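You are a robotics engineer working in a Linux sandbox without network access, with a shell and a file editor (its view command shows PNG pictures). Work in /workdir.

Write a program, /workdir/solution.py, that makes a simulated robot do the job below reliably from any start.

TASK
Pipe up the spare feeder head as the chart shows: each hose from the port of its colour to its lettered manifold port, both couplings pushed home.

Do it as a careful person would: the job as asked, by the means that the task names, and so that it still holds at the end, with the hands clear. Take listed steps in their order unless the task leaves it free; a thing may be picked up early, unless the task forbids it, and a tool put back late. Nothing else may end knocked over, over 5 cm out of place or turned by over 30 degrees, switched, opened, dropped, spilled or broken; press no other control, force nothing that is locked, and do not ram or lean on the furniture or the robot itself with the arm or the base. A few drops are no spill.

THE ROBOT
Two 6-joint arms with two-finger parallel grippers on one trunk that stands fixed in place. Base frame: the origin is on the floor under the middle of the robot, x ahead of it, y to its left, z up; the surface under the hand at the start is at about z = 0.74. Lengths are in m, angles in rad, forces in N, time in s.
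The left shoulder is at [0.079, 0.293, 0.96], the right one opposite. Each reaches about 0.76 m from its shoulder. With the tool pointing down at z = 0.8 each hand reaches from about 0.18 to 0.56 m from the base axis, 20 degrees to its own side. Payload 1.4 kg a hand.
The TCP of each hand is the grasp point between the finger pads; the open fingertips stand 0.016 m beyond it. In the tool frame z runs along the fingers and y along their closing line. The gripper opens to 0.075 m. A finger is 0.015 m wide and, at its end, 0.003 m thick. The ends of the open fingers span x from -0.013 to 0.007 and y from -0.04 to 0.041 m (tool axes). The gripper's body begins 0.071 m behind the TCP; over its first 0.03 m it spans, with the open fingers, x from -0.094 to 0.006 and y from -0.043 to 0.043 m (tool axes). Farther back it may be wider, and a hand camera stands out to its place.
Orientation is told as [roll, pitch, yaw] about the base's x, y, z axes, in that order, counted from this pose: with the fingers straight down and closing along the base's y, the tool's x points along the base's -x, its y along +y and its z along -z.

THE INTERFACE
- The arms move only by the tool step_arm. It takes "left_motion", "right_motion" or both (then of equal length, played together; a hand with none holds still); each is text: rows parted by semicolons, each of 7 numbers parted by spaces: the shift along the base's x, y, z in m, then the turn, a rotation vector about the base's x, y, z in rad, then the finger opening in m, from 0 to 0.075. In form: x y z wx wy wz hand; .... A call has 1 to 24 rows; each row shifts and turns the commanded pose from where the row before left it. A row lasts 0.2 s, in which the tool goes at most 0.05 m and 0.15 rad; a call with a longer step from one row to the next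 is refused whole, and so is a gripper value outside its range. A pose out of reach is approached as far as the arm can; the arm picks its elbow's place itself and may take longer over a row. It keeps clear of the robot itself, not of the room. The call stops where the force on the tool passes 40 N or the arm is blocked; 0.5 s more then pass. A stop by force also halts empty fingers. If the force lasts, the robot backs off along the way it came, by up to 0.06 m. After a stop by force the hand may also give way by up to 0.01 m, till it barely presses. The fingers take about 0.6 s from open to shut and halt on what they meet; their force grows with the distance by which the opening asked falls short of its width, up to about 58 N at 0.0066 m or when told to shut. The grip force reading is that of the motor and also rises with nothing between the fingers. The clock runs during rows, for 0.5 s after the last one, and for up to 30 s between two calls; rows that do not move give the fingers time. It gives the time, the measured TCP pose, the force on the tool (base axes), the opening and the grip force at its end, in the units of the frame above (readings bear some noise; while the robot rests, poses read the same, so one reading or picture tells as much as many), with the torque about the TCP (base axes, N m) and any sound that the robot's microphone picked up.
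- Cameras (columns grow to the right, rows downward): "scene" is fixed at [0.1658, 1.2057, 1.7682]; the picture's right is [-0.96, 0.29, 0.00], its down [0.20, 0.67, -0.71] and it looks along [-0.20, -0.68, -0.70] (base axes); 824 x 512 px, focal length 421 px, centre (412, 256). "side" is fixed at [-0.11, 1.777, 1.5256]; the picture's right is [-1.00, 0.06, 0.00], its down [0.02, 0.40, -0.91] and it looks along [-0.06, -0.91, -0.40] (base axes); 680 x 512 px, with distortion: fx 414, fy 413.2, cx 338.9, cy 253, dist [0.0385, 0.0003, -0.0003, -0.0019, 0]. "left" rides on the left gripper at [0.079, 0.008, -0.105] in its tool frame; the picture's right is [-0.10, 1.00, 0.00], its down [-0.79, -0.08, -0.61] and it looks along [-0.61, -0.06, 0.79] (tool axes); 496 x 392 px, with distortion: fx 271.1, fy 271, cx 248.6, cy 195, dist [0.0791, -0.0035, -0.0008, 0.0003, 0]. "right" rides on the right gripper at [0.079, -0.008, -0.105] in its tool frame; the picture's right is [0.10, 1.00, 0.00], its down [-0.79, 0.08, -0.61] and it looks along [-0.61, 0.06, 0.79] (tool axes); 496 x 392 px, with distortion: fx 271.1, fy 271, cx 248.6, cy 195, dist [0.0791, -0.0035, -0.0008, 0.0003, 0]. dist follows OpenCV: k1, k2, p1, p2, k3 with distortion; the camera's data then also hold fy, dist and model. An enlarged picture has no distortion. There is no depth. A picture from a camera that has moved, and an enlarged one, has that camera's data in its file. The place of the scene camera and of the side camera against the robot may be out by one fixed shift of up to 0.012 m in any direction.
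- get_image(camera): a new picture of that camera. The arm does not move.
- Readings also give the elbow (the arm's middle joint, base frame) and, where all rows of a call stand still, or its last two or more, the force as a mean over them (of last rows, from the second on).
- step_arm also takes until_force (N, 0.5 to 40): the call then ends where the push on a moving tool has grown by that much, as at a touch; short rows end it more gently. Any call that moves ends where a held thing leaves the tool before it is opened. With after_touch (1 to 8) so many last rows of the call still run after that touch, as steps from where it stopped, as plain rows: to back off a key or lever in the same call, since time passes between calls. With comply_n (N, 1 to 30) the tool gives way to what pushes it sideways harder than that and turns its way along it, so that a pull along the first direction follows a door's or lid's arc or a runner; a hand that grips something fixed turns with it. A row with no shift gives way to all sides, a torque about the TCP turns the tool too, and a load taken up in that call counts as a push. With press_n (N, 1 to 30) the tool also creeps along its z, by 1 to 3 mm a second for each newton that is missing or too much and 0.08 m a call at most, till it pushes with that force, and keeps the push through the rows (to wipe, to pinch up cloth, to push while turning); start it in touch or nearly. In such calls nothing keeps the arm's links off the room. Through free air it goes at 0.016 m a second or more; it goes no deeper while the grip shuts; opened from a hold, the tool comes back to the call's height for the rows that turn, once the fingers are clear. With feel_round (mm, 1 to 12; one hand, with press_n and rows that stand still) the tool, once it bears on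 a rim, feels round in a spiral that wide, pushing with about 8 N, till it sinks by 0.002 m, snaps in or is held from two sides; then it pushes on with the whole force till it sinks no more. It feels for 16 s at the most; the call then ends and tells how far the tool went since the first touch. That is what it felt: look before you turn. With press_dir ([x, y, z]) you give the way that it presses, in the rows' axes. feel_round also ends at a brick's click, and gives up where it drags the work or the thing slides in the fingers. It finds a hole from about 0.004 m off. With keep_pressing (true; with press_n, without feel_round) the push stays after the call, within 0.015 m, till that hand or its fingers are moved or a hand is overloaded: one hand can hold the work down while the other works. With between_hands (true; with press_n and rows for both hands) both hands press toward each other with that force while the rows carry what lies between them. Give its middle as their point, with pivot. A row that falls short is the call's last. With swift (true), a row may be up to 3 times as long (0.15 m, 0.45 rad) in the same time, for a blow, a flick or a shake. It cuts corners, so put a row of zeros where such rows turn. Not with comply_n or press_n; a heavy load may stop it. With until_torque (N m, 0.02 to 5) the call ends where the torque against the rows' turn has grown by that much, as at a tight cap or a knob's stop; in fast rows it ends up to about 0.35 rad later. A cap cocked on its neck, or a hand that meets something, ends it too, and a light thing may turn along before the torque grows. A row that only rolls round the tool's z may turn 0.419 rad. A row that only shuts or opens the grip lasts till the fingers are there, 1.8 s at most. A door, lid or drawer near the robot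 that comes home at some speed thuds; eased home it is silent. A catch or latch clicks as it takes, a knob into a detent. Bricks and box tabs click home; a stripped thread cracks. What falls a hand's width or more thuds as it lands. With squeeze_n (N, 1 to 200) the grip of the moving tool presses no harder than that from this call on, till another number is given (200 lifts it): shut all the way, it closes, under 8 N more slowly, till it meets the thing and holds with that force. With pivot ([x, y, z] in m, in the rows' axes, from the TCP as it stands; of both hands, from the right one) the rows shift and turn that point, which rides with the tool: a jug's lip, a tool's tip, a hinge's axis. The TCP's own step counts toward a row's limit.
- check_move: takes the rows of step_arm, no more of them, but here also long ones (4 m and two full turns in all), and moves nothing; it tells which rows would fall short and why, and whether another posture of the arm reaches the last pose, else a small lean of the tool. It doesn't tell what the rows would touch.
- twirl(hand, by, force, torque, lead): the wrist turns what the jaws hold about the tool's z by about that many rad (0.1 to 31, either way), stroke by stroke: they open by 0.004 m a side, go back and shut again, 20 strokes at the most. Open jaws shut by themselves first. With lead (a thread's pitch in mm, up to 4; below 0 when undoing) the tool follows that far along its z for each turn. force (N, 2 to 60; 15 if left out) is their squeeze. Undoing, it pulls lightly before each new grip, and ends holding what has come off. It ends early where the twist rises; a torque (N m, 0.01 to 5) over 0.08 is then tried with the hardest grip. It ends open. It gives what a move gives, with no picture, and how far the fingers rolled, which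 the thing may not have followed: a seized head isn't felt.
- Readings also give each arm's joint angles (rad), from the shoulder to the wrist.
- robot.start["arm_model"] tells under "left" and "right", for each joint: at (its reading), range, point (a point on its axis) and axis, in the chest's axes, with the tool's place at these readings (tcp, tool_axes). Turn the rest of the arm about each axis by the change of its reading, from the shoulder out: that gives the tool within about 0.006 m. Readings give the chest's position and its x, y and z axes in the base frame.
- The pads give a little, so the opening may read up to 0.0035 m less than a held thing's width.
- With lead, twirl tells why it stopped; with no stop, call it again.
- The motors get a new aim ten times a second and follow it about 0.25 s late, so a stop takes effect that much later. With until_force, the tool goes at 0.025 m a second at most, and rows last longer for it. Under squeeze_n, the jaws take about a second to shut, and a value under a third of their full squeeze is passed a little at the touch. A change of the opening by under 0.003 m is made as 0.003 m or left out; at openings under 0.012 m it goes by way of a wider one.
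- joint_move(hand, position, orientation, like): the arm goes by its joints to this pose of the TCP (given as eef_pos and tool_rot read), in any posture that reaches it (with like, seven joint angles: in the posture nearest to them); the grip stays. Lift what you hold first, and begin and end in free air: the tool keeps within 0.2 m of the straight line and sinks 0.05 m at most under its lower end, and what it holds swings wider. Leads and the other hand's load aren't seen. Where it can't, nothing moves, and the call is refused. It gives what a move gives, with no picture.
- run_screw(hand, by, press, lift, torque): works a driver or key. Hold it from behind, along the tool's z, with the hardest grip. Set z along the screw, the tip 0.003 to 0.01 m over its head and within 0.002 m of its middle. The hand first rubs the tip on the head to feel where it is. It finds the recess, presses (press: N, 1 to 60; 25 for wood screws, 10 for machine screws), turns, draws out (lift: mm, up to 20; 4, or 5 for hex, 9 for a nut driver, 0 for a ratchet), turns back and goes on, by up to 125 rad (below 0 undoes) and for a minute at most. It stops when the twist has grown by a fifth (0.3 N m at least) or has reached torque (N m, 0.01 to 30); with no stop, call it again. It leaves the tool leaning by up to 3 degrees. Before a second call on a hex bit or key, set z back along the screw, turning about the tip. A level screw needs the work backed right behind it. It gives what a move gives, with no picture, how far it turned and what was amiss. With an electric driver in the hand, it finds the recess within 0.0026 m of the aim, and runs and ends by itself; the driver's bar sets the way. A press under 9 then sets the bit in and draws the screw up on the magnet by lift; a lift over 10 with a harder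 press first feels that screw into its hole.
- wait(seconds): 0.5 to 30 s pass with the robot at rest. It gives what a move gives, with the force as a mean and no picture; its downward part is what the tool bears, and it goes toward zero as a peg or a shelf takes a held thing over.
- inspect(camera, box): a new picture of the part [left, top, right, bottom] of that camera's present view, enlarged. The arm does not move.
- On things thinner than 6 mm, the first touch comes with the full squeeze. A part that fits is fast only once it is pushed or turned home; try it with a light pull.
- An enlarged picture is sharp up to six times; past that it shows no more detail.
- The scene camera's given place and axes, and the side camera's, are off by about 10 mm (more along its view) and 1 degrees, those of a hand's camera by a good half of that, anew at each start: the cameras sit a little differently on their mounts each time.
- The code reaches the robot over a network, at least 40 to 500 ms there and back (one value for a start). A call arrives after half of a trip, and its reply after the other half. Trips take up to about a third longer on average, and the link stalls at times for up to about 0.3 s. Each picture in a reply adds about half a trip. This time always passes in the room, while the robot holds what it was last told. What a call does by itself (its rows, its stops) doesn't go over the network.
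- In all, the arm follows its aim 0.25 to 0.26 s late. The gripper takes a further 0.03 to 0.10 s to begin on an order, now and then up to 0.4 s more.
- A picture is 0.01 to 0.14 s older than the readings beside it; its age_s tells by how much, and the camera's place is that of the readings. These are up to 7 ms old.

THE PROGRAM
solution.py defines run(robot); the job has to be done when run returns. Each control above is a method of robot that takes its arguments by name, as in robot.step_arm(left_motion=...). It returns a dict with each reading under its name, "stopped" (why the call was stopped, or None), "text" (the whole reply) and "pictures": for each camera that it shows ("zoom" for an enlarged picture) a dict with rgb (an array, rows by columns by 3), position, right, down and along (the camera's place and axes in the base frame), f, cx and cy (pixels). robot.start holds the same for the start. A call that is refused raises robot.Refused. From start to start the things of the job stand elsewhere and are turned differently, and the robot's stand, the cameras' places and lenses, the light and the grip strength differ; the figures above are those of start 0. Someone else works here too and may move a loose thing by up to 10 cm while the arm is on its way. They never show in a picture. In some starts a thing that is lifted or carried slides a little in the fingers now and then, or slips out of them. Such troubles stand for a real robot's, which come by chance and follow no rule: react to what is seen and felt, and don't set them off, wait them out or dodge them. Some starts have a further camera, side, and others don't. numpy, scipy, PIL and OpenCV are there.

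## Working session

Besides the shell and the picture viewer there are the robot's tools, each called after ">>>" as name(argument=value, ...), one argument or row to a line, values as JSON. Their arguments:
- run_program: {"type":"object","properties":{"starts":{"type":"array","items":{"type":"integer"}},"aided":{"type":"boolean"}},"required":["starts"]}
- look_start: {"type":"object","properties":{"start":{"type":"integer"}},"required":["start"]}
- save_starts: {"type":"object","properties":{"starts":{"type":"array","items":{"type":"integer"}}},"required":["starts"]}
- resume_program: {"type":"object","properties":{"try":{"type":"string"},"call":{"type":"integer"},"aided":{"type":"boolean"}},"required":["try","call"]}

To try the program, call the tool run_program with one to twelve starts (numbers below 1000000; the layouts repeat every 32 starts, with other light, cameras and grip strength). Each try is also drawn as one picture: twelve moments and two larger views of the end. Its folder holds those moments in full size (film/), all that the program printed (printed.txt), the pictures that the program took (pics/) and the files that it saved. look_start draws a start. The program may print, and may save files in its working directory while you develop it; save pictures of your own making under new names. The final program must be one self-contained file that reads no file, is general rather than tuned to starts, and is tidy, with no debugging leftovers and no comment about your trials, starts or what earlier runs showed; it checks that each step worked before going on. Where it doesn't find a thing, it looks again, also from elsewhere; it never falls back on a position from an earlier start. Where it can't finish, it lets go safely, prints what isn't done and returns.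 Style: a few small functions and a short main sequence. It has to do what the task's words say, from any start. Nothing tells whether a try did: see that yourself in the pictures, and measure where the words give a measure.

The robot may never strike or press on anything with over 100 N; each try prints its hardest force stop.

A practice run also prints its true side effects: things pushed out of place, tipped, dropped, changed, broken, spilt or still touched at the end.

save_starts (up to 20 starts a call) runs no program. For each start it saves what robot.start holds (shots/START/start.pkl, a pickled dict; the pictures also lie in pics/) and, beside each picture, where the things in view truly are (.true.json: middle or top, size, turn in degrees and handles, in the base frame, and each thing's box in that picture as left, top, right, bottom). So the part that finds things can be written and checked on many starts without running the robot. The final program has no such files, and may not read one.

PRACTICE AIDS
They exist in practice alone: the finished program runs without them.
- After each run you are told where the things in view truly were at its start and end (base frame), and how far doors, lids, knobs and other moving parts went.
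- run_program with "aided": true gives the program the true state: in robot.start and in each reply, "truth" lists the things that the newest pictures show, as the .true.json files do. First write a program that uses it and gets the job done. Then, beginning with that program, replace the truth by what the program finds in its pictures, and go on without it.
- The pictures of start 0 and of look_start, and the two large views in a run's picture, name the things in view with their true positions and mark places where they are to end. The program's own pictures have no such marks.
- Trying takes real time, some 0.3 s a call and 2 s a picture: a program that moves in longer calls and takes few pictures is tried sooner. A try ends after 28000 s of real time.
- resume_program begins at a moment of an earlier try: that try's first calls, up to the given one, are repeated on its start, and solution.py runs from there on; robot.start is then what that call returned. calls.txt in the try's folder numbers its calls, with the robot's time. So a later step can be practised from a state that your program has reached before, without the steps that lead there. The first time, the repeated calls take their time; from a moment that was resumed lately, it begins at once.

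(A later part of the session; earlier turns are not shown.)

```bash
cd /workdir && ls && wc -l src/*.py && cat src/p1_core.py
```

```text
F14.pkl
F21.pkl
F8.pkl
G14.pkl
G21.pkl
G8.pkl
ba.py
ba14.pkl
ba21.pkl
ba8.pkl
build.sh
devbase.py
exp.py
exp1.py
exp_cal.py
exp_push.py
exp_survey.py
fit1.py
fit2.py
geo1.py
geo2.py
kin.py
lg.py
mkdata.py
mont.py
off.py
old
pics
recal.py
replay.txt
rp.py
runs
shots
solution.py
src
start0
t1.py
t10.py
t11.py
t12.py
t13.py
t14.py
t15.py
t16.py
t17.py
t18.py
t19.py
t2.py
t20.py
t21.py
t22.py
t3.py
t4.py
t5.py
t6.py
t7.py
t8.py
t9.py
v
   50 src/dev.py
  262 src/p1_core.py
  273 src/p2_head.py
   79 src/p3_fit.py
  118 src/p4_see.py
  107 src/p5_grasp.py
  251 src/p6_job.py
 1140 total
"""Pipe up the feeder head: five hoses, each from its coloured port to its lettered port."""
from collections import namedtuple
from copy import copy

import cv2
import numpy as np
from scipy.ndimage import gaussian_filter1d, map_coordinates
from scipy.optimize import least_squares
from scipy.spatial.transform import Rotation

BENCH = 0.74
AHEAD, LEFT, UP = np.eye(3)
FINGERS_DOWN = np.diag([-1.0, 1.0, -1.0])


class Failure(Exception):
    """The job can't go on."""


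# ---------------------------------------------------------------- geometry (of single poses or arrays of them)

def turn(vector):
    vector = np.asarray(vector, float)
    return Rotation.from_rotvec(vector.reshape(-1, 3)).as_matrix().reshape(*vector.shape, 3)


def about(axis, degrees):
    return turn(np.radians(degrees)[..., None] * axis)


def unit(vector):
    return vector / np.linalg.norm(vector, axis=-1, keepdims=True)


def frame(point=np.zeros(3), axes=np.eye(3)):
    pose = np.zeros(np.broadcast_shapes(np.shape(point)[:-1], axes.shape[:-2]) + (4, 4))
    pose[..., :3, :3], pose[..., :3, 3], pose[..., 3, 3] = axes, point, 1
    return pose


def place(pose, points):
    points = np.asarray(points)
    return points @ np.swapaxes(pose[..., :3, :3], -1, -2) + (pose[..., None, :3, 3] if pose.ndim > 2 else pose[:3, 3])


def seen_from(pose, points):
    return place(np.linalg.inv(pose), points)


def nudge(six):
    """The pose for a shift and a rotation vector."""
    return frame(six[:3], turn(six[3:6]))


def change(start, end):
    """The shift and the rotation vector, in base axes, from one pose to another."""
    spin = end[..., :3, :3] @ np.swapaxes(start[..., :3, :3], -1, -2)
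    vector = Rotation.from_matrix(spin.reshape(-1, 3, 3)).as_rotvec().reshape(spin.shape[:-1])
    return np.concatenate([end[..., :3, 3] - start[..., :3, 3], vector], axis=-1)


def rows_for(six, pace):
    count = int(max(np.linalg.norm(six[:3]) / pace, np.linalg.norm(six[3:]) / 0.14)) + 1
    return [six / count] * count


def shifted(pose, by):
    return frame(by) @ pose


def heading(vector):
    return np.degrees(np.arctan2(vector[..., 1], vector[..., 0]))


def hand_axes(yaw, tilt):
    """Fingers down, leant forward by tilt, then turned about the vertical by yaw (degrees)."""
    return about(UP, yaw) @ about(-LEFT, tilt) @ FINGERS_DOWN


def combinations(*values):
    """Every combination of these values, one in each row."""
    return np.reshape(np.meshgrid(*values, indexing="ij"), (len(values), -1)).T


def grid(us, vs):
    """Points (u, v, 0), with u along the rows and v along the columns."""
    return combinations(us, vs, [0]).reshape(len(us), len(vs), 3)


# ---------------------------------------------------------------- arms and cameras

WIDE = 0.075
CAMERA = np.array([0.079, 0, -0.105])
SAFE_HEIGHT = 0.89


class Arm:
    """One arm. Poses are true ones: the calibrated joint offsets are applied to the readings."""
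    JOINTS = [0, 1, 3, 4, 5, 6]

    def __init__(self, robot, side):
        self.robot, self.side, self.sign = robot, side, 1 if side == "left" else -1
        model, chest = robot.start["arm_model"][side], np.array(robot.start["chest position"])
        self.rest, limits, points, axes = (
            np.array(model[key])[self.JOINTS] for key in ("at", "range", "point", "axis"))
        self.points, self.axes = points + chest, unit(axes)
        self.low, self.high = np.maximum(limits[:, 0] + 0.06, [-9, -9, 0.5, -9, -9, -9]), limits[:, 1] - 0.06
        self.tool = frame(chest + model["tcp"], Rotation.from_matrix(np.transpose(model["tool_axes"])).as_matrix())
        self.offsets, self.mount, self.play_angle = np.zeros(6), np.zeros(6), 0.0
        self.grip, self.tint, self.shot = WIDE, None, None
        self.take(robot.start)

    def take(self, reply):
        self.reply = reply
        self.joints = np.array(reply[self.side + "_joint angles"])[self.JOINTS]
        self.read = frame(reply[self.side + "_eef_pos"],
                          Rotation.from_euler("xyz", reply[self.side + "_tool_rot"]).as_matrix() @ FINGERS_DOWN)
        self.width = reply[self.side + "_width"]
        self.force = np.array(reply[self.side + "_force"])

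    def chain(self, joints):
        """The tool's pose, and a point on each joint's axis with that axis."""
        spins = turn(self.axes * (joints - self.rest)[..., None])
        links = frame(self.points - (spins @ self.points[..., None])[..., 0], spins)
        for i in range(1, 6):
            links[..., i, :, :] = links[..., i - 1, :, :] @ links[..., i, :, :]
        points, axes = ((links[..., :3, :3] @ rest[..., None])[..., 0] for rest in (self.points, self.axes))
        return links[..., 5, :, :] @ self.tool, points + links[..., :3, 3], axes

    def correction(self, joints):
        """What takes a pose as read at these joint angles to the true one."""
        read, points, axes = self.chain(joints)
        weight = np.cross(place(read, [-0.035, 0, -0.13]) - points[4], -UP) @ axes[4]
        slack = np.eye(6)[4] * self.play_angle * np.tanh(weight / 0.004)
        return self.chain(joints + self.offsets + slack)[0] @ np.linalg.inv(read)

    @property
    def pose(self):
        return self.correction(self.joints) @ self.read

    def solve(self, poses, lever=0.2):
        """The joint readings that come nearest to these poses, and whether they reach them."""
        joints = np.zeros(poses.shape[:-2] + (6,)) + [0, 0.6, 1.5, 0.8, 1.57, 0]
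        joints[..., 0] = np.radians(heading(poses[..., :3, 3] - self.points[0])) * self.axes[0, 2]
        weights = np.repeat([1, lever], 3)
        for _ in range(25):
            now, points, axes = self.chain(joints + self.offsets)
            miss = change(now, poses) * weights
            slopes = np.concatenate([np.cross(axes, now[..., None, :3, 3] - points), axes], axis=-1) * weights
            pull = (slopes @ miss[..., None])[..., 0]
            free = np.where(pull > 0, joints < self.high, joints > self.low)[..., None]
            normal = slopes * free @ np.swapaxes(slopes * free, -1, -2) + 3e-4 * np.eye(6)
            step = np.linalg.solve(normal, pull[..., None] * free)[..., 0]
            step /= np.maximum(1, np.abs(step).max(axis=-1, keepdims=True) / 0.5)
            joints = np.clip(joints + step, self.low, self.high)
        return joints, np.linalg.norm(miss, axis=-1) < 0.0005

    def reaches(self, poses):
        return self.solve(poses)[1]

    def nearest(self, pose):
        """This pose, or the nearest that the arm can take."""
        return self.chain(self.solve(pose, lever=0.05)[0] + self.offsets)[0]

    def play(self, rows, **options):
        """Run rows of a shift and a turn each. False if they were stopped."""
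        for first in range(0, len(rows), 24):
            text = ";".join(" ".join("%.5f" % v for v in (*row, self.grip)) for row in rows[first:first + 24])
            self.take(self.robot.step_arm(**{self.side + "_motion": text}, **options))
            if self.reply["stopped"]:
                return False
        return True

    def move(self, *poses, pace=0.045):
        """Go through these poses in straight lines, at pace metres a row, and ease into the last."""
        rows, last = [], self.read
        for pose, joints in zip(poses, self.solve(np.array(poses))[0]):
            goal = np.linalg.inv(self.correction(joints)) @ pose
            rows += rows_for(change(last, goal), pace)
            last = goal
        return self.play(rows[:-1] + [rows[-1] * part for part in (0.55, 0.27, 0.12, 0.06, 0)])

    def route(self, *stops):
        """Poses that lead the joints evenly through these stops, or as near to them as they can come."""
        path = np.vstack([self.joints, self.solve(np.array(stops), lever=0.05)[0]])
        legs = [np.linspace(a, b, int(np.abs(b - a).max() / 0.27) + 2)[1:] for a, b in zip(path, path[1:])]
        return list(self.chain(np.vstack(legs) + self.offsets)[0])

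    def travel(self, pose, *then):
        """Go to this pose by way of the free air over the bench, then through the others."""
        ends = [shifted(end, UP * max(0, SAFE_HEIGHT - end[2, 3])) for end in (self.pose, pose)]
        near = np.linalg.norm(change(*ends)[:2]) < 0.04 and np.linalg.norm(change(*ends)[3:]) < 0.35
        return self.move(*self.route(*([] if near else ends), pose), *then)

    def set_grip(self, width, **options):
        self.grip = width
        self.play([np.zeros(6)] * 2, **options)

    def park(self):
        home = frame([0.22, 0.48 * self.sign, 1.0], hand_axes(40 * self.sign, 6))
        if np.linalg.norm(change(self.pose, home)[:3]) > 0.03:
            self.travel(home)

    def look(self, box=None):
        if box is not None:
            return Shot(self, self.robot.inspect(camera=self.side, box=box)["pictures"]["zoom"])
        self.shot = Shot(self, self.robot.get_image(camera=self.side)["pictures"][self.side])
        return self.shot

    def zoom(self, point, half):
        """An enlarged picture round this point, half pixels to each side."""
        spot = self.shot.pixels(place(self.shot.tool, seen_from(self.pose, point)))
        half = np.array([half, 0.8 * half])
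        spot = np.clip(spot, half, self.shot.rgb.shape[1::-1] - half)
        return self.look([int(v) for v in (*spot - half, *spot + half)])


class Shot:
    """A picture of a hand camera."""

    def __init__(self, arm, picture):
        self.arm, self.joints, self.tool_read, self.width = arm, arm.joints, arm.read, arm.width
        self.rgb = picture["rgb"].astype(np.float32)
        self.focal = np.array([picture["f"], picture.get("fy", picture["f"])])
        self.centre = np.array([picture["cx"], picture["cy"]])
        self.dist = np.array(picture.get("dist", np.zeros(5)), float)
        axes = np.transpose([picture["right"], picture["down"], picture["along"]])
        self.read = frame(picture["position"], Rotation.from_matrix(axes).as_matrix())
        self.update()

    def update(self):
        correction = self.arm.correction(self.joints)
        self.pose, self.tool = correction @ self.read @ nudge(self.arm.mount), correction @ self.tool_read
        self.eye = self.pose[:3, 3]

    def pixels(self, points, pose=None):
        local = seen_from(self.pose if pose is None else pose, points)
        depth = np.maximum(local[..., 2], 1e-3)
        x, y = local[..., 0] / depth, local[..., 1] / depth
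        k1, k2, p1, p2, k3 = self.dist
        r2 = np.minimum(x * x + y * y, 4)
        gain = 1 + r2 * (k1 + r2 * (k2 + r2 * k3))
        return np.stack([x * gain + 2 * p1 * x * y + p2 * (r2 + 2 * x * x),
                         y * gain + 2 * p2 * x * y + p1 * (r2 + 2 * y * y)], -1) * self.focal + self.centre

    def on_level(self, pixels, height):
        """Where the rays of these pixels meet a level plane."""
        flat = (np.reshape(pixels, (-1, 1, 2)) - self.centre) / self.focal
        flat = cv2.undistortPoints(flat, np.eye(3), self.dist).reshape(-1, 2)
        rays = np.c_[flat, np.ones(len(flat))] @ self.pose[:3, :3].T
        return self.eye + rays * (height - self.eye[2]) / rays[:, 2:]

    def sample(self, points, image=None):
        """The image's values where a grid of points shows; zero outside it."""
        return cv2.remap(self.rgb if image is None else image, np.float32(self.pixels(points)), None, cv2.INTER_LINEAR)


def view_of(target, distance, yaw, tilt, roll=0):
    """A pose from which the target shows in the open part of the picture, clear of the fingers."""
    axes = hand_axes(yaw, tilt) @ about(UP, roll)
    return frame(target - axes @ (np.array([-0.33, 0, 0.94]) * distance + CAMERA), axes)
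```

```bash
cd /workdir && cat src/p2_head.py
```

```text
# ---------------------------------------------------------------- colours

# Hue in degrees and saturation of each colour, after dividing by the bench's own colour.
HUES = {"red": (0, 1.1), "yellow": (43, 0.72), "green": (136, 0.52), "blue": (-133, 0.7)}


def light_and_chroma(image):
    light = image.mean(axis=-1) + 0.03
    red, green, blue = np.moveaxis(image, -1, 0) / light
    return light, (2 * red - green - blue) / 6 ** 0.5 + 1j * (green - blue) / 2 ** 0.5


def share(colour, image, ground=1.0):
    """How much of this colour each pixel holds, from 0 to 1. In the image the bench is (1, 1, 1)."""
    light, chroma = light_and_chroma(image)
    if colour == "white":
        return np.float32(np.clip((light / ground - 1.1) / 0.35, 0, 1) * np.clip((0.3 - abs(chroma)) / 0.12, 0, 1))
    hue, full = HUES[colour]
    chroma = chroma * np.exp(-1j * np.radians(hue))
    return np.float32(np.clip(1.4 * (chroma.real - 1.8 * abs(chroma.imag)) / full - 0.1, 0, 1))


def bench_colour(shot):
    """The colour of the bare bench in this picture: its known tint, as bright as it shows here."""
    pixels = shot.rgb[:len(shot.rgb) // 2:3, ::3].reshape(-1, 3) / shot.arm.tint
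    light = pixels.mean(axis=1)
    plain = np.linalg.norm(pixels - light[:, None], axis=1) < 0.055 * light
    return np.float32(shot.arm.tint * np.median(light[plain] if plain.mean() > 0.05 else light))


# ---------------------------------------------------------------- the head, and calibration on it

# The head's frame has its origin in the middle manifold port, x into the ports and y to the left.
PORT_Y = np.array([185, 140, 90, 45, 0, -45, -90, -140, -185, -230]) / 1000
PORT_HEIGHT = 0.040
MANIFOLD = [2, 3, 4, 5, 6]
COLOURED = [0, 1, 7, 8, 9]
FACE_STEP = 0.0005


def ports(head):
    return place(head, np.outer(PORT_Y, LEFT))


def disc(radius):
    """A round kernel with a soft edge; the radius is in pixels."""
    span = np.arange(-15, 16)
    return np.clip(radius + 0.5 - np.hypot(*np.meshgrid(span, span)), 0, 1).astype(np.float32)


def holes(shot, head, ys, zs):
    """Pixels of the dark, round holes that show in this part of the head's face."""
    light = shot.sample(place(head, grid(zs, ys)[..., ::-1])).max(axis=2)
    core, rim = disc(0.0046 / FACE_STEP), disc(0.007 / FACE_STEP)
    match = cv2.filter2D(light, -1, (rim - core) / (rim - core).sum() - core / core.sum())
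    soft = cv2.GaussianBlur(light, (0, 0), 1.5)
    peaks = (match == cv2.dilate(match, np.ones((21, 21)))) & (match > 4)
    circle = about(UP, np.arange(0, 360, 15))[:, :2, 0].T / FACE_STEP
    found = []
    for row, col in np.argwhere(peaks[20:-20, 20:-20]) + 20:
        inner, outer = (soft[tuple(np.rint(circle * radius + [[row], [col]]).astype(int))] for radius in (0.002, 0.009))
        if outer.min() > 1.45 * inner.max() + 4 and outer.max() < 1.6 * outer.min():
            fine = [(a - c) / (2 * (a - 2 * b + c)) * FACE_STEP
                    for a, b, c in (match[row - 1:row + 2, col], match[row, col - 1:col + 2])]
            found.append(shot.pixels(place(head, [0, ys[col] + fine[1], zs[row] + fine[0]])))
    return found


def ring_colours(shot, spots, radius):
    """The colour on a circle round each of these points of the head's face."""
    return np.median(shot.sample(spots[:, None] + radius * about(AHEAD, np.arange(0, 360, 15)) @ UP), axis=1)


def match_row(shot, pixels):
    """Match holes to the row of ports: a score, the head's pose, and the pixel of each port that shows."""
    spots = shot.on_level(pixels, BENCH + PORT_HEIGHT)
    ring, beyond = ring_colours(shot, spots, 0.013), ring_colours(shot, spots, 0.0175)
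    ringed = np.linalg.norm(ring - beyond, axis=1) > 0.12 * np.linalg.norm(beyond, axis=1)
    unlike = np.isin(np.arange(len(PORT_Y)), MANIFOLD)[:, None] == ringed
    spots = spots[:, 0] + 1j * spots[:, 1]
    one, other, left, right = np.int32(combinations(*[range(len(spots))] * 2, *[range(len(PORT_Y))] * 2)).T
    along = (spots[one] - spots[other]) / np.maximum(PORT_Y[left] - PORT_Y[right], 1e-9)
    middle = spots[one] - along * PORT_Y[left]
    gaps = abs((middle[:, None] + along[:, None] * PORT_Y)[..., None] - spots) + unlike
    scores = np.exp(-(gaps.min(axis=2) / 0.005) ** 2).sum(axis=1) * (abs(abs(along) - 1) < 0.12) * (along.imag > 0.8)
    best = scores.argmax()
    head = frame([middle[best].real, middle[best].imag, BENCH + PORT_HEIGHT], turn(UP * np.angle(along[best] / 1j)))
    return scores[best], head, {i: pixels[gap.argmin()] for i, gap in enumerate(gaps[best]) if gap.min() < 0.007}


def search_head(shot):
    """Look for the row of ports anywhere in a picture whose camera may be well askew."""
    pixels, matches, askew = [], [(0, None, {})], copy(shot)
    for ahead in (0.14, 0.18, 0.22, 0.27, 0.33):
        wall = frame([shot.eye[0] + ahead, shot.eye[1], BENCH + PORT_HEIGHT])
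        for pixel in holes(shot, wall, np.arange(-0.36, 0.36, FACE_STEP), np.arange(-0.09, 0.08, FACE_STEP)):
            if all(np.linalg.norm(pixel - other) > 8 for other in pixels):
                pixels.append(pixel)
    for error in combinations(range(-12, 13, 4), range(-12, 13, 4), [0]) if pixels else []:
        askew.pose = frame(shot.eye, turn(np.radians(error)) @ shot.pose[:3, :3])
        matches.append(match_row(askew, np.array(pixels)))
    _, head, seen = max(matches, key=lambda match: match[0])
    return (head, seen) if len(seen) >= 5 and 0 < len(set(seen) & set(MANIFOLD)) < len(seen) else (None, {})


def ports_near(shot, head, within):
    """The pixel of each port that shows within this distance of where it is expected."""
    span = np.arange(-within - 0.011, within + 0.011, FACE_STEP)
    found = {index: holes(shot, head, span + y, span) for index, y in enumerate(PORT_Y)}
    return {index: pixels[0] for index, pixels in found.items() if len(pixels) == 1}


# The corners of the open fingertips that stand out farthest in the hand's picture, in tool axes.
TIP_CORNERS = np.array([[0.0065, -0.0391, 0.0148], [0.0065, 0.0391, 0.0148]])


def fingertip_pixels(opened, shut):
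    """The two open fingertips, from two pictures of the same place; None if they don't stand out."""
    ratio = np.divide(*(cv2.GaussianBlur(shot.rgb.max(axis=2) + 1, (0, 0), 0.8) for shot in (opened, shut)))
    ratio /= np.median(ratio)
    cover = np.clip((0.95 - ratio) / (0.95 - np.percentile(ratio, 3)), 0, 1)
    _, labels, sizes, _ = cv2.connectedComponentsWithStats(
        cv2.morphologyEx(np.uint8(cover > 0.45), cv2.MORPH_OPEN, np.ones((3, 3))))
    tips = []
    for label in 1 + np.argsort(sizes[1:, cv2.CC_STAT_AREA])[-2:]:
        rows, cols = np.nonzero(labels == label)
        top = max(rows.min(), 3)
        col = cols[rows < top + 4].mean()
        tips.append([col, top + 2.5 - cover[top - 3:top + 3, int(col):int(col) + 2].mean(axis=1).sum()])
    tips, expected = np.array(sorted(tips)), opened.pixels(place(opened.tool_read, TIP_CORNERS), opened.read)
    return tips if len(tips) == 2 and np.abs(tips - expected).max() < 0.2 * opened.focal[0] else None


def whitening(shot, points):
    """Weighs the misses of these points' pixels, given that each joint has a little play."""
    _, pivots, axes = shot.arm.chain(shot.joints)
    base = shot.pixels(points)
    slopes = np.array([(shot.pixels(points - 1e-4 * np.cross(axis, points - pivot)) - base).ravel() / 1e-4
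                       for pivot, axis in zip(pivots, axes)])
    slopes *= np.radians([0.1, 0.1, 0.1, 0.15, 0.2, 0.15])[:, None]
    return np.linalg.inv(np.linalg.cholesky(slopes.T @ slopes + np.eye(base.size) * (0.001 * shot.focal[0]) ** 2))


class Calibration:
    """Fits the head's pose, and each arm's joint offsets and camera mount, to what was seen."""
    SPREAD = np.r_[np.radians([1, 1, 1, 2.5, 2.5, 2.5]), 0.005, 0.005, 0.009, np.radians([0.5, 0.5, 0.5, 0.3])]
    # Views of the ports: y along the head, distance, yaw, tilt, roll.
    VIEWS = {"left": [(0.08, 0.22, 0, 35, 0), (0, 0.28, 0, 35, 45), (-0.1, 0.28, -25, 35, -50), (-0.15, 0.22, 0, 33, 0),
                      (0.1, 0.26, -35, 20, 0), (0, 0.3, 0, 25, 0), (0.1, 0.25, 0, 30, -40), (-0.1, 0.25, -30, 30, 20)],
             "right": [(-0.12, 0.24, 0, 33, 0), (-0.12, 0.29, 10, 25, 0), (-0.14, 0.27, 10, 35, 45),
                       (-0.14, 0.27, 10, 35, -45), (-0.17, 0.24, 40, 25, 0), (-0.06, 0.26, 25, 35, 0),
                       (-0.17, 0.22, 0, 25, 0), (-0.1, 0.28, 30, 30, 30)]}

    def __init__(self, arms):
        self.arms, self.head = arms, None
        self.sightings, self.tips = [], []

    def misfit(self, values):
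        self.head = frame(values[:3], turn(UP * values[3]))
        errors = values[4:].reshape(len(self.arms), -1)
        for arm, error in zip(self.arms, errors):
            arm.offsets, arm.mount, arm.play_angle = error[:6], error[6:12], error[12]
        misses = [(errors / self.SPREAD).ravel(), [(values[2] - BENCH - PORT_HEIGHT) / 0.0004]]
        for shot, indices, pixels, weight in self.sightings:
            shot.update()
            misses.append(weight @ (shot.pixels(ports(self.head)[indices]) - pixels).ravel())
        for shot, pixels in self.tips:
            miss = shot.pixels(place(shot.tool_read, TIP_CORNERS), shot.read @ nudge(shot.arm.mount)) - pixels
            misses.append(miss.ravel() / shot.focal[0] / 0.001)
        return np.concatenate(misses)

    def fit(self):
        start = np.r_[self.head[:3, 3], change(frame(), self.head)[5],
                      np.ravel([np.r_[arm.offsets, arm.mount, arm.play_angle] for arm in self.arms])]
        self.misfit(least_squares(self.misfit, start, x_scale=0.01, max_nfev=12).x)

    def add(self, shot, seen):
        """Take in the ports seen in a picture, but for those that don't fit. False if too few do."""
        while len(seen) >= 4:
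            indices, pixels = list(seen), np.array(list(seen.values()))
            self.sightings.append((shot, indices, pixels, whitening(shot, ports(self.head)[indices])))
            self.fit()
            misses = np.linalg.norm(shot.pixels(ports(self.head)[indices]) - pixels, axis=1)
            dbg('sighting', shot.arm.side, indices, misses.max().round(1))
            if misses.max() < 5:
                return True
            self.sightings.pop()
            del seen[indices[misses.argmax()]]
        self.fit()
        return False

    def sight_fingertips(self, arm):
        """Find the fingertips in the hand's picture, and the bench's tint behind them."""
        for y in (0.09, 0.0, 0.18):
            arm.grip = WIDE
            arm.travel(frame([0.30, y + 0.06 * arm.sign, 0.87], FINGERS_DOWN))
            opened = arm.look([115, 50, 385, 215])
            arm.set_grip(0.0)
            tips = fingertip_pixels(opened, arm.look([115, 50, 385, 215]))
            if tips is not None:
                self.tips.append((opened, tips))
                colour = np.median(opened.rgb.reshape(-1, 3), axis=0)
                arm.tint = colour / colour.mean()
                return
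        raise Failure("the %s camera doesn't show the fingertips" % arm.side)

    def find_head(self, arm):
        for y, tilt in ((0.19, 25), (0.05, 25), (0.33, 25), (0.15, 40), (-0.1, 30)):
            arm.travel(frame([0.32, y, 0.95], hand_axes(0, tilt)))
            shot = arm.look()
            self.head, seen = search_head(shot)
            if seen and self.add(shot, seen):
                return
        raise Failure("the feeder head wasn't found")

    def sight_ports(self, arm):
        good = 0
        for y, *view in self.VIEWS[arm.side]:
            arm.travel(view_of(place(self.head, LEFT * y), *view))
            shot = arm.look()
            good += self.add(shot, ports_near(shot, self.head, 0.015) if good > 1 else search_head(shot)[1])
            if good == 5:
                break
        if good < 3:
            raise Failure("the %s camera doesn't show the ports" % arm.side)

    def coloured_ports(self):
        """The port of each colour."""
        rings = {index: [] for index in COLOURED}
        for shot, indices, *_ in self.sightings:
            for index, ring in zip(indices, ring_colours(shot, ports(self.head)[indices], 0.012) / bench_colour(shot)):
                rings.get(index, []).append(ring)
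        rings = np.array([np.median(ring or [np.ones(3)], axis=0) for ring in rings.values()])
        found = {colour: COLOURED[share(colour, rings).argmax()] for colour in HUES if share(colour, rings).max() > 0.3}
        rest = set(COLOURED) - set(found.values())
        if len(rest) > 1:
            raise Failure("the ports' colours can't be told apart")
        return {**found, "white": rest.pop()}


def chart_rows(shot, head):
    """The colours of the chart's bars from row A down to row E; None if they don't all show."""
    sheet = head @ frame([0.33, 0, 0.09], about(LEFT, -55) @ FINGERS_DOWN)
    image = shot.sample(place(sheet, grid(np.arange(-0.2, 0.2, 0.001), np.arange(0.3, -0.3, -0.001)))) / bench_colour(shot)
    light, chroma = light_and_chroma(image)
    paper = cv2.morphologyEx(np.uint8((light > 1.3) & (abs(chroma) < 0.3)), cv2.MORPH_CLOSE, np.ones((30, 1)))
    starts = {}
    for colour in HUES:
        bars = cv2.morphologyEx(np.uint8(share(colour, image) * paper > 0.4), cv2.MORPH_OPEN, np.ones((3, 25)))
        count, labels, sizes, _ = cv2.connectedComponentsWithStats(bars)
        if count < 2:
            return None
        rows, cols = np.nonzero(labels == 1 + sizes[1:, cv2.CC_STAT_AREA].argmax())
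        starts[colour] = np.array([rows[cols < cols.min() + 5].mean(), cols.min()])
    order = sorted(starts, key=lambda colour: starts[colour][0])
    steps = np.diff([starts[colour][0] for colour in order])
    row, col = np.int32(2 * starts[order[0]] - starts[order[1]])
    letter_above = np.mean(light[row - 8:row + 8, col - 22:col - 6] < 0.9) > 0.5
    order.insert(steps.argmax() + 1 if steps.max() > 1.5 * steps.min() else 0 if letter_above else 4, "white")
    dbg('chart', starts, letter_above)
    return order if np.ptp([col for _, col in starts.values()]) < 0.8 * steps.sum() else None


def read_chart(arm, head):
    """The manifold port of each colour."""
    for yaw, tilt in ((0, 42), (-15, 42), (15, 50)):
        arm.travel(view_of(place(head, [0.3, 0, 0.03]), 0.47, yaw, tilt))
        order = chart_rows(arm.look(), head)
        if order:
            return dict(zip(order, MANIFOLD))
    raise Failure("the chart can't be read")
```

```bash
cd /workdir && cat src/p3_fit.py src/p4_see.py
```

```text
# ---------------------------------------------------------------- shapes, and fitting them to pictures

# A coupling's frame has its origin in the shoulder that meets the port, and x along the stem.
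STEM, BODY, FERRULE, HALF_WIDTH = 0.014, 0.028, 0.008, 0.008
HOSE_LENGTH, HOSE_RADIUS = 0.43, 0.0033
FRONT = about(AHEAD, np.arange(22.5, 360, 45)) @ LEFT * HALF_WIDTH / 0.924
REAR = FRONT - AHEAD * BODY

# Boxes in the head's frame: the base plate, the port blocks, and the gauge and nozzles on them.
HEAD_BOXES = np.array([[[-0.006, -0.255, -0.04], [0.07, 0.21, -0.032]], [[0, -0.25, -0.04], [0.05, 0.205, 0.026]],
                       [[0.04, -0.021, -0.04], [0.066, 0.021, 0.053]]]
                      + [[[0.02, y - 0.014, -0.04], [0.06, y + 0.014, 0.053]] for y in PORT_Y[COLOURED]])
PLUGGED_BOX = np.array([[-0.05, -0.01, -0.01], [0, 0.01, 0.01]])


def finger_corners(width):
    """The corners of each finger at this opening, in tool axes."""
    side = np.array([[x, width / 2 + y, z] for x, thick, z in (
        (0.007, 0.003, 0.015), (-0.005, 0.003, 0.015), (0.007, 0.028, -0.058), (-0.086, 0.028, -0.058)) for y in (0, thick)])
    return np.array([side, side * [1, -1, 1]])


def pieces(corners, parts):
    """A line through these corners, cut into short pieces: (start, end) for each."""
    corners = np.asarray(corners, float)
    steps = np.linspace(0, len(corners) - 1, (len(corners) - 1) * parts + 1)
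    points = np.transpose([np.interp(steps, np.arange(len(corners)), column) for column in corners.T])
    return np.stack([points[:-1], points[1:]], axis=1)


def arc(x, radius, half_angle, count):
    """Pieces of a circle round the x axis, to both sides of its top."""
    return pieces(AHEAD * x + about(AHEAD, np.linspace(-half_angle, half_angle, count + 1)) @ UP * radius, 1)


HELD_EDGES = np.concatenate([pieces(FRONT[:4], 4), pieces(REAR[:4], 4), pieces(REAR[4:6], 3), pieces(REAR[6:], 3),
                             pieces([FRONT[1], REAR[1]], 3), pieces([FRONT[2], REAR[2]], 3),
                             arc(-BODY, 0.0055, 80, 6), arc(-BODY - FERRULE, 0.0045, 100, 8)])
PORT_EDGES = np.concatenate([arc(0, 0.0075, 150, 16), arc(0, 0.0044, 180, 16)])


def outline(shot, coupling):
    """The edges of a coupling's body that stand out against what is behind it."""
    corners = np.vstack([FRONT, REAR])
    hull = cv2.convexHull(np.float32(shot.pixels(place(coupling, corners))), returnPoints=False).ravel()
    return np.concatenate([pieces(ends, 1 + int(np.linalg.norm(ends[1] - ends[0]) / 0.005))
                           for ends in corners[np.c_[hull, np.roll(hull, 1)]]])


def fit_edges(shot, pose, edges, spread, image=None):
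    """Shift and turn a pose, by about spread (mm, degrees), till its edges lie on the picture's; and how well they do."""
    image = np.sqrt(shot.rgb) if image is None else image
    spread = np.r_[np.divide(spread[:3], 1000), np.radians(spread[3:])] + 1e-7
    random, reach, total = np.random.default_rng(0), 90, np.zeros(6)
    for scale in (1.0, 0.25):
        def middles(six):
            return shot.pixels(place(pose @ nudge(total + six), edges.mean(axis=1)))
        ends = shot.pixels(place(pose @ nudge(total), edges))
        normals = unit(ends[:, 1] - ends[:, 0] + 1e-9)[:, ::-1] * [1, -1]
        slopes = np.array([((middles(1e-4 * step) - middles(0 * step)) * normals).sum(axis=1) / 1e-4 for step in np.eye(6)])
        across = np.arange(-reach, reach + 1)[:, None] * normals[:, None]
        profiles = np.mean([cv2.remap(image, np.float32(across + (ends[:, :1] * (1 - t) + ends[:, 1:] * t)), None,
                                      cv2.INTER_LINEAR, borderMode=cv2.BORDER_REPLICATE)
                            for t in np.linspace(0.1, 0.9, 7)], axis=0).reshape(len(edges), 2 * reach + 1, -1)
        contrast = np.linalg.norm(gaussian_filter1d(profiles, 1.3, axis=1, order=1), axis=2)
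        contrast = contrast / (contrast + 0.25)
        tries = random.normal(size=(8000, 6)) * spread * scale
        for blur in np.geomspace(3 * scale + 0.5, 0.5, 12):
            at = np.clip(tries @ slopes + reach, 0, 2 * reach) + np.arange(len(edges)) * (2 * reach + 1)
            flat = gaussian_filter1d(contrast, blur, axis=1).ravel()
            fits = np.interp(at, np.arange(len(flat)), flat).mean(axis=1)
            order = np.argsort(0.002 * (((total + tries) / spread) ** 2).sum(axis=1) - fits)
            best, fit = tries[order[0]], fits[order[0]]
            one, two, three = tries[order[random.integers(60, size=(3, 800))]]
            tries = np.vstack([tries[order[:60]], one + 0.5 * (two - three)])
        total = total + best
    return pose @ nudge(total), fit


# ---------------------------------------------------------------- what lies on the bench

# A loose end of a hose: the coupling's pose, and points 6 mm apart along the hose from there.
End = namedtuple("End", "coupling hose")

# Points round the middle of a lying coupling in mm, and how much its colour counts at them.
FLANKS = combinations([-9, -3, 3, 9], [-5.5, 5.5], [0])
SURROUND = [(combinations([-12, -4, 4, 12], [-15, 15], [0]), -0.4), (combinations([28, 33], [-5, 0, 5], [0]), -0.5),
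            (combinations([-28, -33], [-8, 8], [0]), -0.5), (combinations([-29, -33, -37], [0], [0]), 0.3)]


def fill_hull(image, points, value):
    cv2.fillConvexPoly(image, cv2.convexHull(np.int32(np.rint(np.clip(points, -9999, 9999)))), value)


class Bench:
    """The bench from above: the latest picture of it, and what stood in the way where it was last seen."""
    STEP, CORNER = 0.0015, np.array([0.14, -0.50])
    POINTS = grid(np.arange(0.14, 0.82, STEP), np.arange(-0.50, 0.82, STEP)) + UP * (BENCH + 0.006)

    def __init__(self, head):
        self.head, self.boxes = head, HEAD_BOXES
        self.clutter, self.tall = np.zeros((2, *self.POINTS.shape[:2]), np.float32)

    def cells(self, points):
        return ((np.asarray(points)[..., :2] - self.CORNER) / self.STEP)[..., ::-1]

    def at(self, layer, points):
        cells = self.cells(points)
        return map_coordinates(layer, [cells[..., 1], cells[..., 0]], order=1)

    def visible(self, shot):
        """Where the picture shows the bench steeply enough, past the fingers and the head."""
        free = np.ones(shot.rgb.shape[:2], np.float32)
        for finger in finger_corners(shot.width):
            fill_hull(free, shot.pixels(place(shot.tool, finger)), 0)
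        free[int(shot.pixels(place(shot.tool, [0.007, 0, -0.058]))[1]):] = 0
        seen = (shot.sample(self.POINTS, cv2.erode(free, np.ones((9, 9)))) > 0.99) & (unit(shot.eye - self.POINTS)[..., 2] > 0.5)
        seen = np.uint8(seen)
        for box in self.boxes:
            corners = place(self.head, combinations(*box.T))
            stretch = (shot.eye[2] - self.POINTS[0, 0, 2]) / np.maximum(shot.eye[2] - corners[:, 2:], 0.01)
            fill_hull(seen, self.cells(shot.eye + (corners - shot.eye) * stretch), 0)
        return cv2.erode(seen, np.ones((5, 5))) > 0

    def see(self, shot):
        self.shot, self.seen = shot, self.visible(shot)
        self.image = np.where(self.seen[..., None], shot.sample(self.POINTS) / bench_colour(shot), np.float32(1))
        light, chroma = light_and_chroma(self.image)
        self.ground = cv2.medianBlur(np.uint8(np.clip(light * 100, 1, 255)), 41) / np.float32(100)
        things = (abs(light - 1) > 0.4) | (abs(chroma) > 0.27)
        crowded = cv2.blur(np.float32(things), (31, 31)) > 0.72 * cv2.blur(np.float32(self.seen), (31, 31))
        large = cv2.dilate(np.uint8(crowded & self.seen), np.ones((15, 15)))
        self.open = self.seen & (cv2.dilate(large, np.ones((5, 5))) == 0)
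        self.tall[self.seen] = (large * (self.POINTS[..., 0] > 0.28))[self.seen]
        self.clutter[self.seen] = (things | (light > 1.3 * self.ground))[self.seen]

    def ends(self, colour):
        """The loose ends of this colour in the latest picture, the clearest first."""
        layer, found = share(colour, self.image, self.ground) * self.open, []
        thick = cv2.erode(cv2.blur(layer, (3, 3)), np.uint8(disc(3) > 0.5))
        tries = combinations(*[np.arange(-0.012, 0.013, 0.002)] * 2, [0], np.arange(0, 360, 10))
        while thick.max() > 0.5:
            row, col = np.unravel_index(thick.argmax(), thick.shape)
            cv2.circle(thick, (int(col), int(row)), 10, 0, -1)
            poses = frame(self.POINTS[row, col] + tries[:, :3], about(UP, tries[:, 3]))
            scores = self.at(layer, place(poses, FLANKS / 1000)).reshape(-1, 4, 2).min(axis=2).mean(axis=1)
            scores += sum(weight * self.at(layer, place(poses, points / 1000)).mean(axis=1) for points, weight in SURROUND)
            if scores.max() > 0.7:
                pose = poses[scores.argmax()] @ frame([BODY / 2, 0, BENCH + HALF_WIDTH - self.POINTS[0, 0, 2]])
                pose, fit = self.refine(colour, pose)
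                options = [End(way, self.follow(layer, way)) for way in (pose, pose @ frame(-AHEAD * BODY, about(UP, 180)))]
                end = max(options, key=lambda option: self.at(layer, option.hose[:8]).sum())
                dbg('cand', colour, end.coupling[:2, 3], heading(end.coupling[:, 0]).round(), scores.max().round(2), fit.round(2), [len(o.hose) for o in options])
                if len(end.hose) > 4 and fit > 0.66:
                    found.append((scores.max() + fit, end))
        ends = []
        for _, end in sorted(found, key=lambda entry: -entry[0]):
            if all(np.linalg.norm(middle(end.coupling) - middle(other.coupling)) > 0.016 for other in ends):
                ends.append(end)
        return ends

    def hose_near(self, colour, site):
        """Where the hose that was expected at this site lies in the latest picture; None if it isn't there."""
        layer = share(colour, self.image, self.ground) * self.open
        aside, yaw = combinations(np.arange(-0.025, 0.026, 0.001), np.arange(-40, 41, 5)).T
        poses = site @ frame(aside[:, None] * LEFT, about(UP, yaw))
        across = self.at(layer, place(poses, combinations([-12, -6, 0, 6, 12], [-9, -3, 0, 3, 9], [0]) / 1000))
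        scores = across.reshape(-1, 5, 5).mean(axis=1) @ [-0.3, 0.3, 0.4, 0.3, -0.3] - 5 * abs(aside)
        return poses[scores.argmax()] if scores.max() > 0.35 else None

    def refine(self, colour, coupling):
        image = 6 * share(colour, self.shot.rgb / bench_colour(self.shot), self.at(self.ground, middle(coupling)[None])[0])
        centred = frame(AHEAD * BODY / 2)
        edges = place(centred, outline(self.shot, coupling))
        pose, fit = fit_edges(self.shot, coupling @ np.linalg.inv(centred), edges, [3, 2, 0, 0, 0, 6], image)
        return pose @ centred, fit

    def follow(self, layer, coupling):
        """Points 6 mm apart along the hose that leaves this coupling."""
        paths = place(coupling, [[[-BODY - FERRULE, 0, HOSE_RADIUS - HALF_WIDTH]]])
        yaws, scores, bends = heading(-coupling[None, :, 0]), np.zeros(1), np.arange(-36, 37, 3)
        best_score, best = 0, paths[0]
        while paths.shape[1] < HOSE_LENGTH / 0.006 and scores[0] > best_score - 2:
            yaws = yaws[:, None] + bends
            steps = paths[:, -1:] + 0.006 * about(UP, yaws) @ AHEAD
            scores = scores[:, None] + self.at(layer, steps) - 0.3 - (bends / 52) ** 2
            kept = np.unravel_index(np.argsort(-scores, axis=None)[:60], scores.shape)
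            paths, yaws, scores = np.hstack([paths[kept[0]], steps[kept][:, None]]), yaws[kept], scores[kept]
            if scores[0] > best_score:
                best_score, best = scores[0], paths[0]
        return best


def middle(coupling):
    return place(coupling, -AHEAD * BODY / 2)
```

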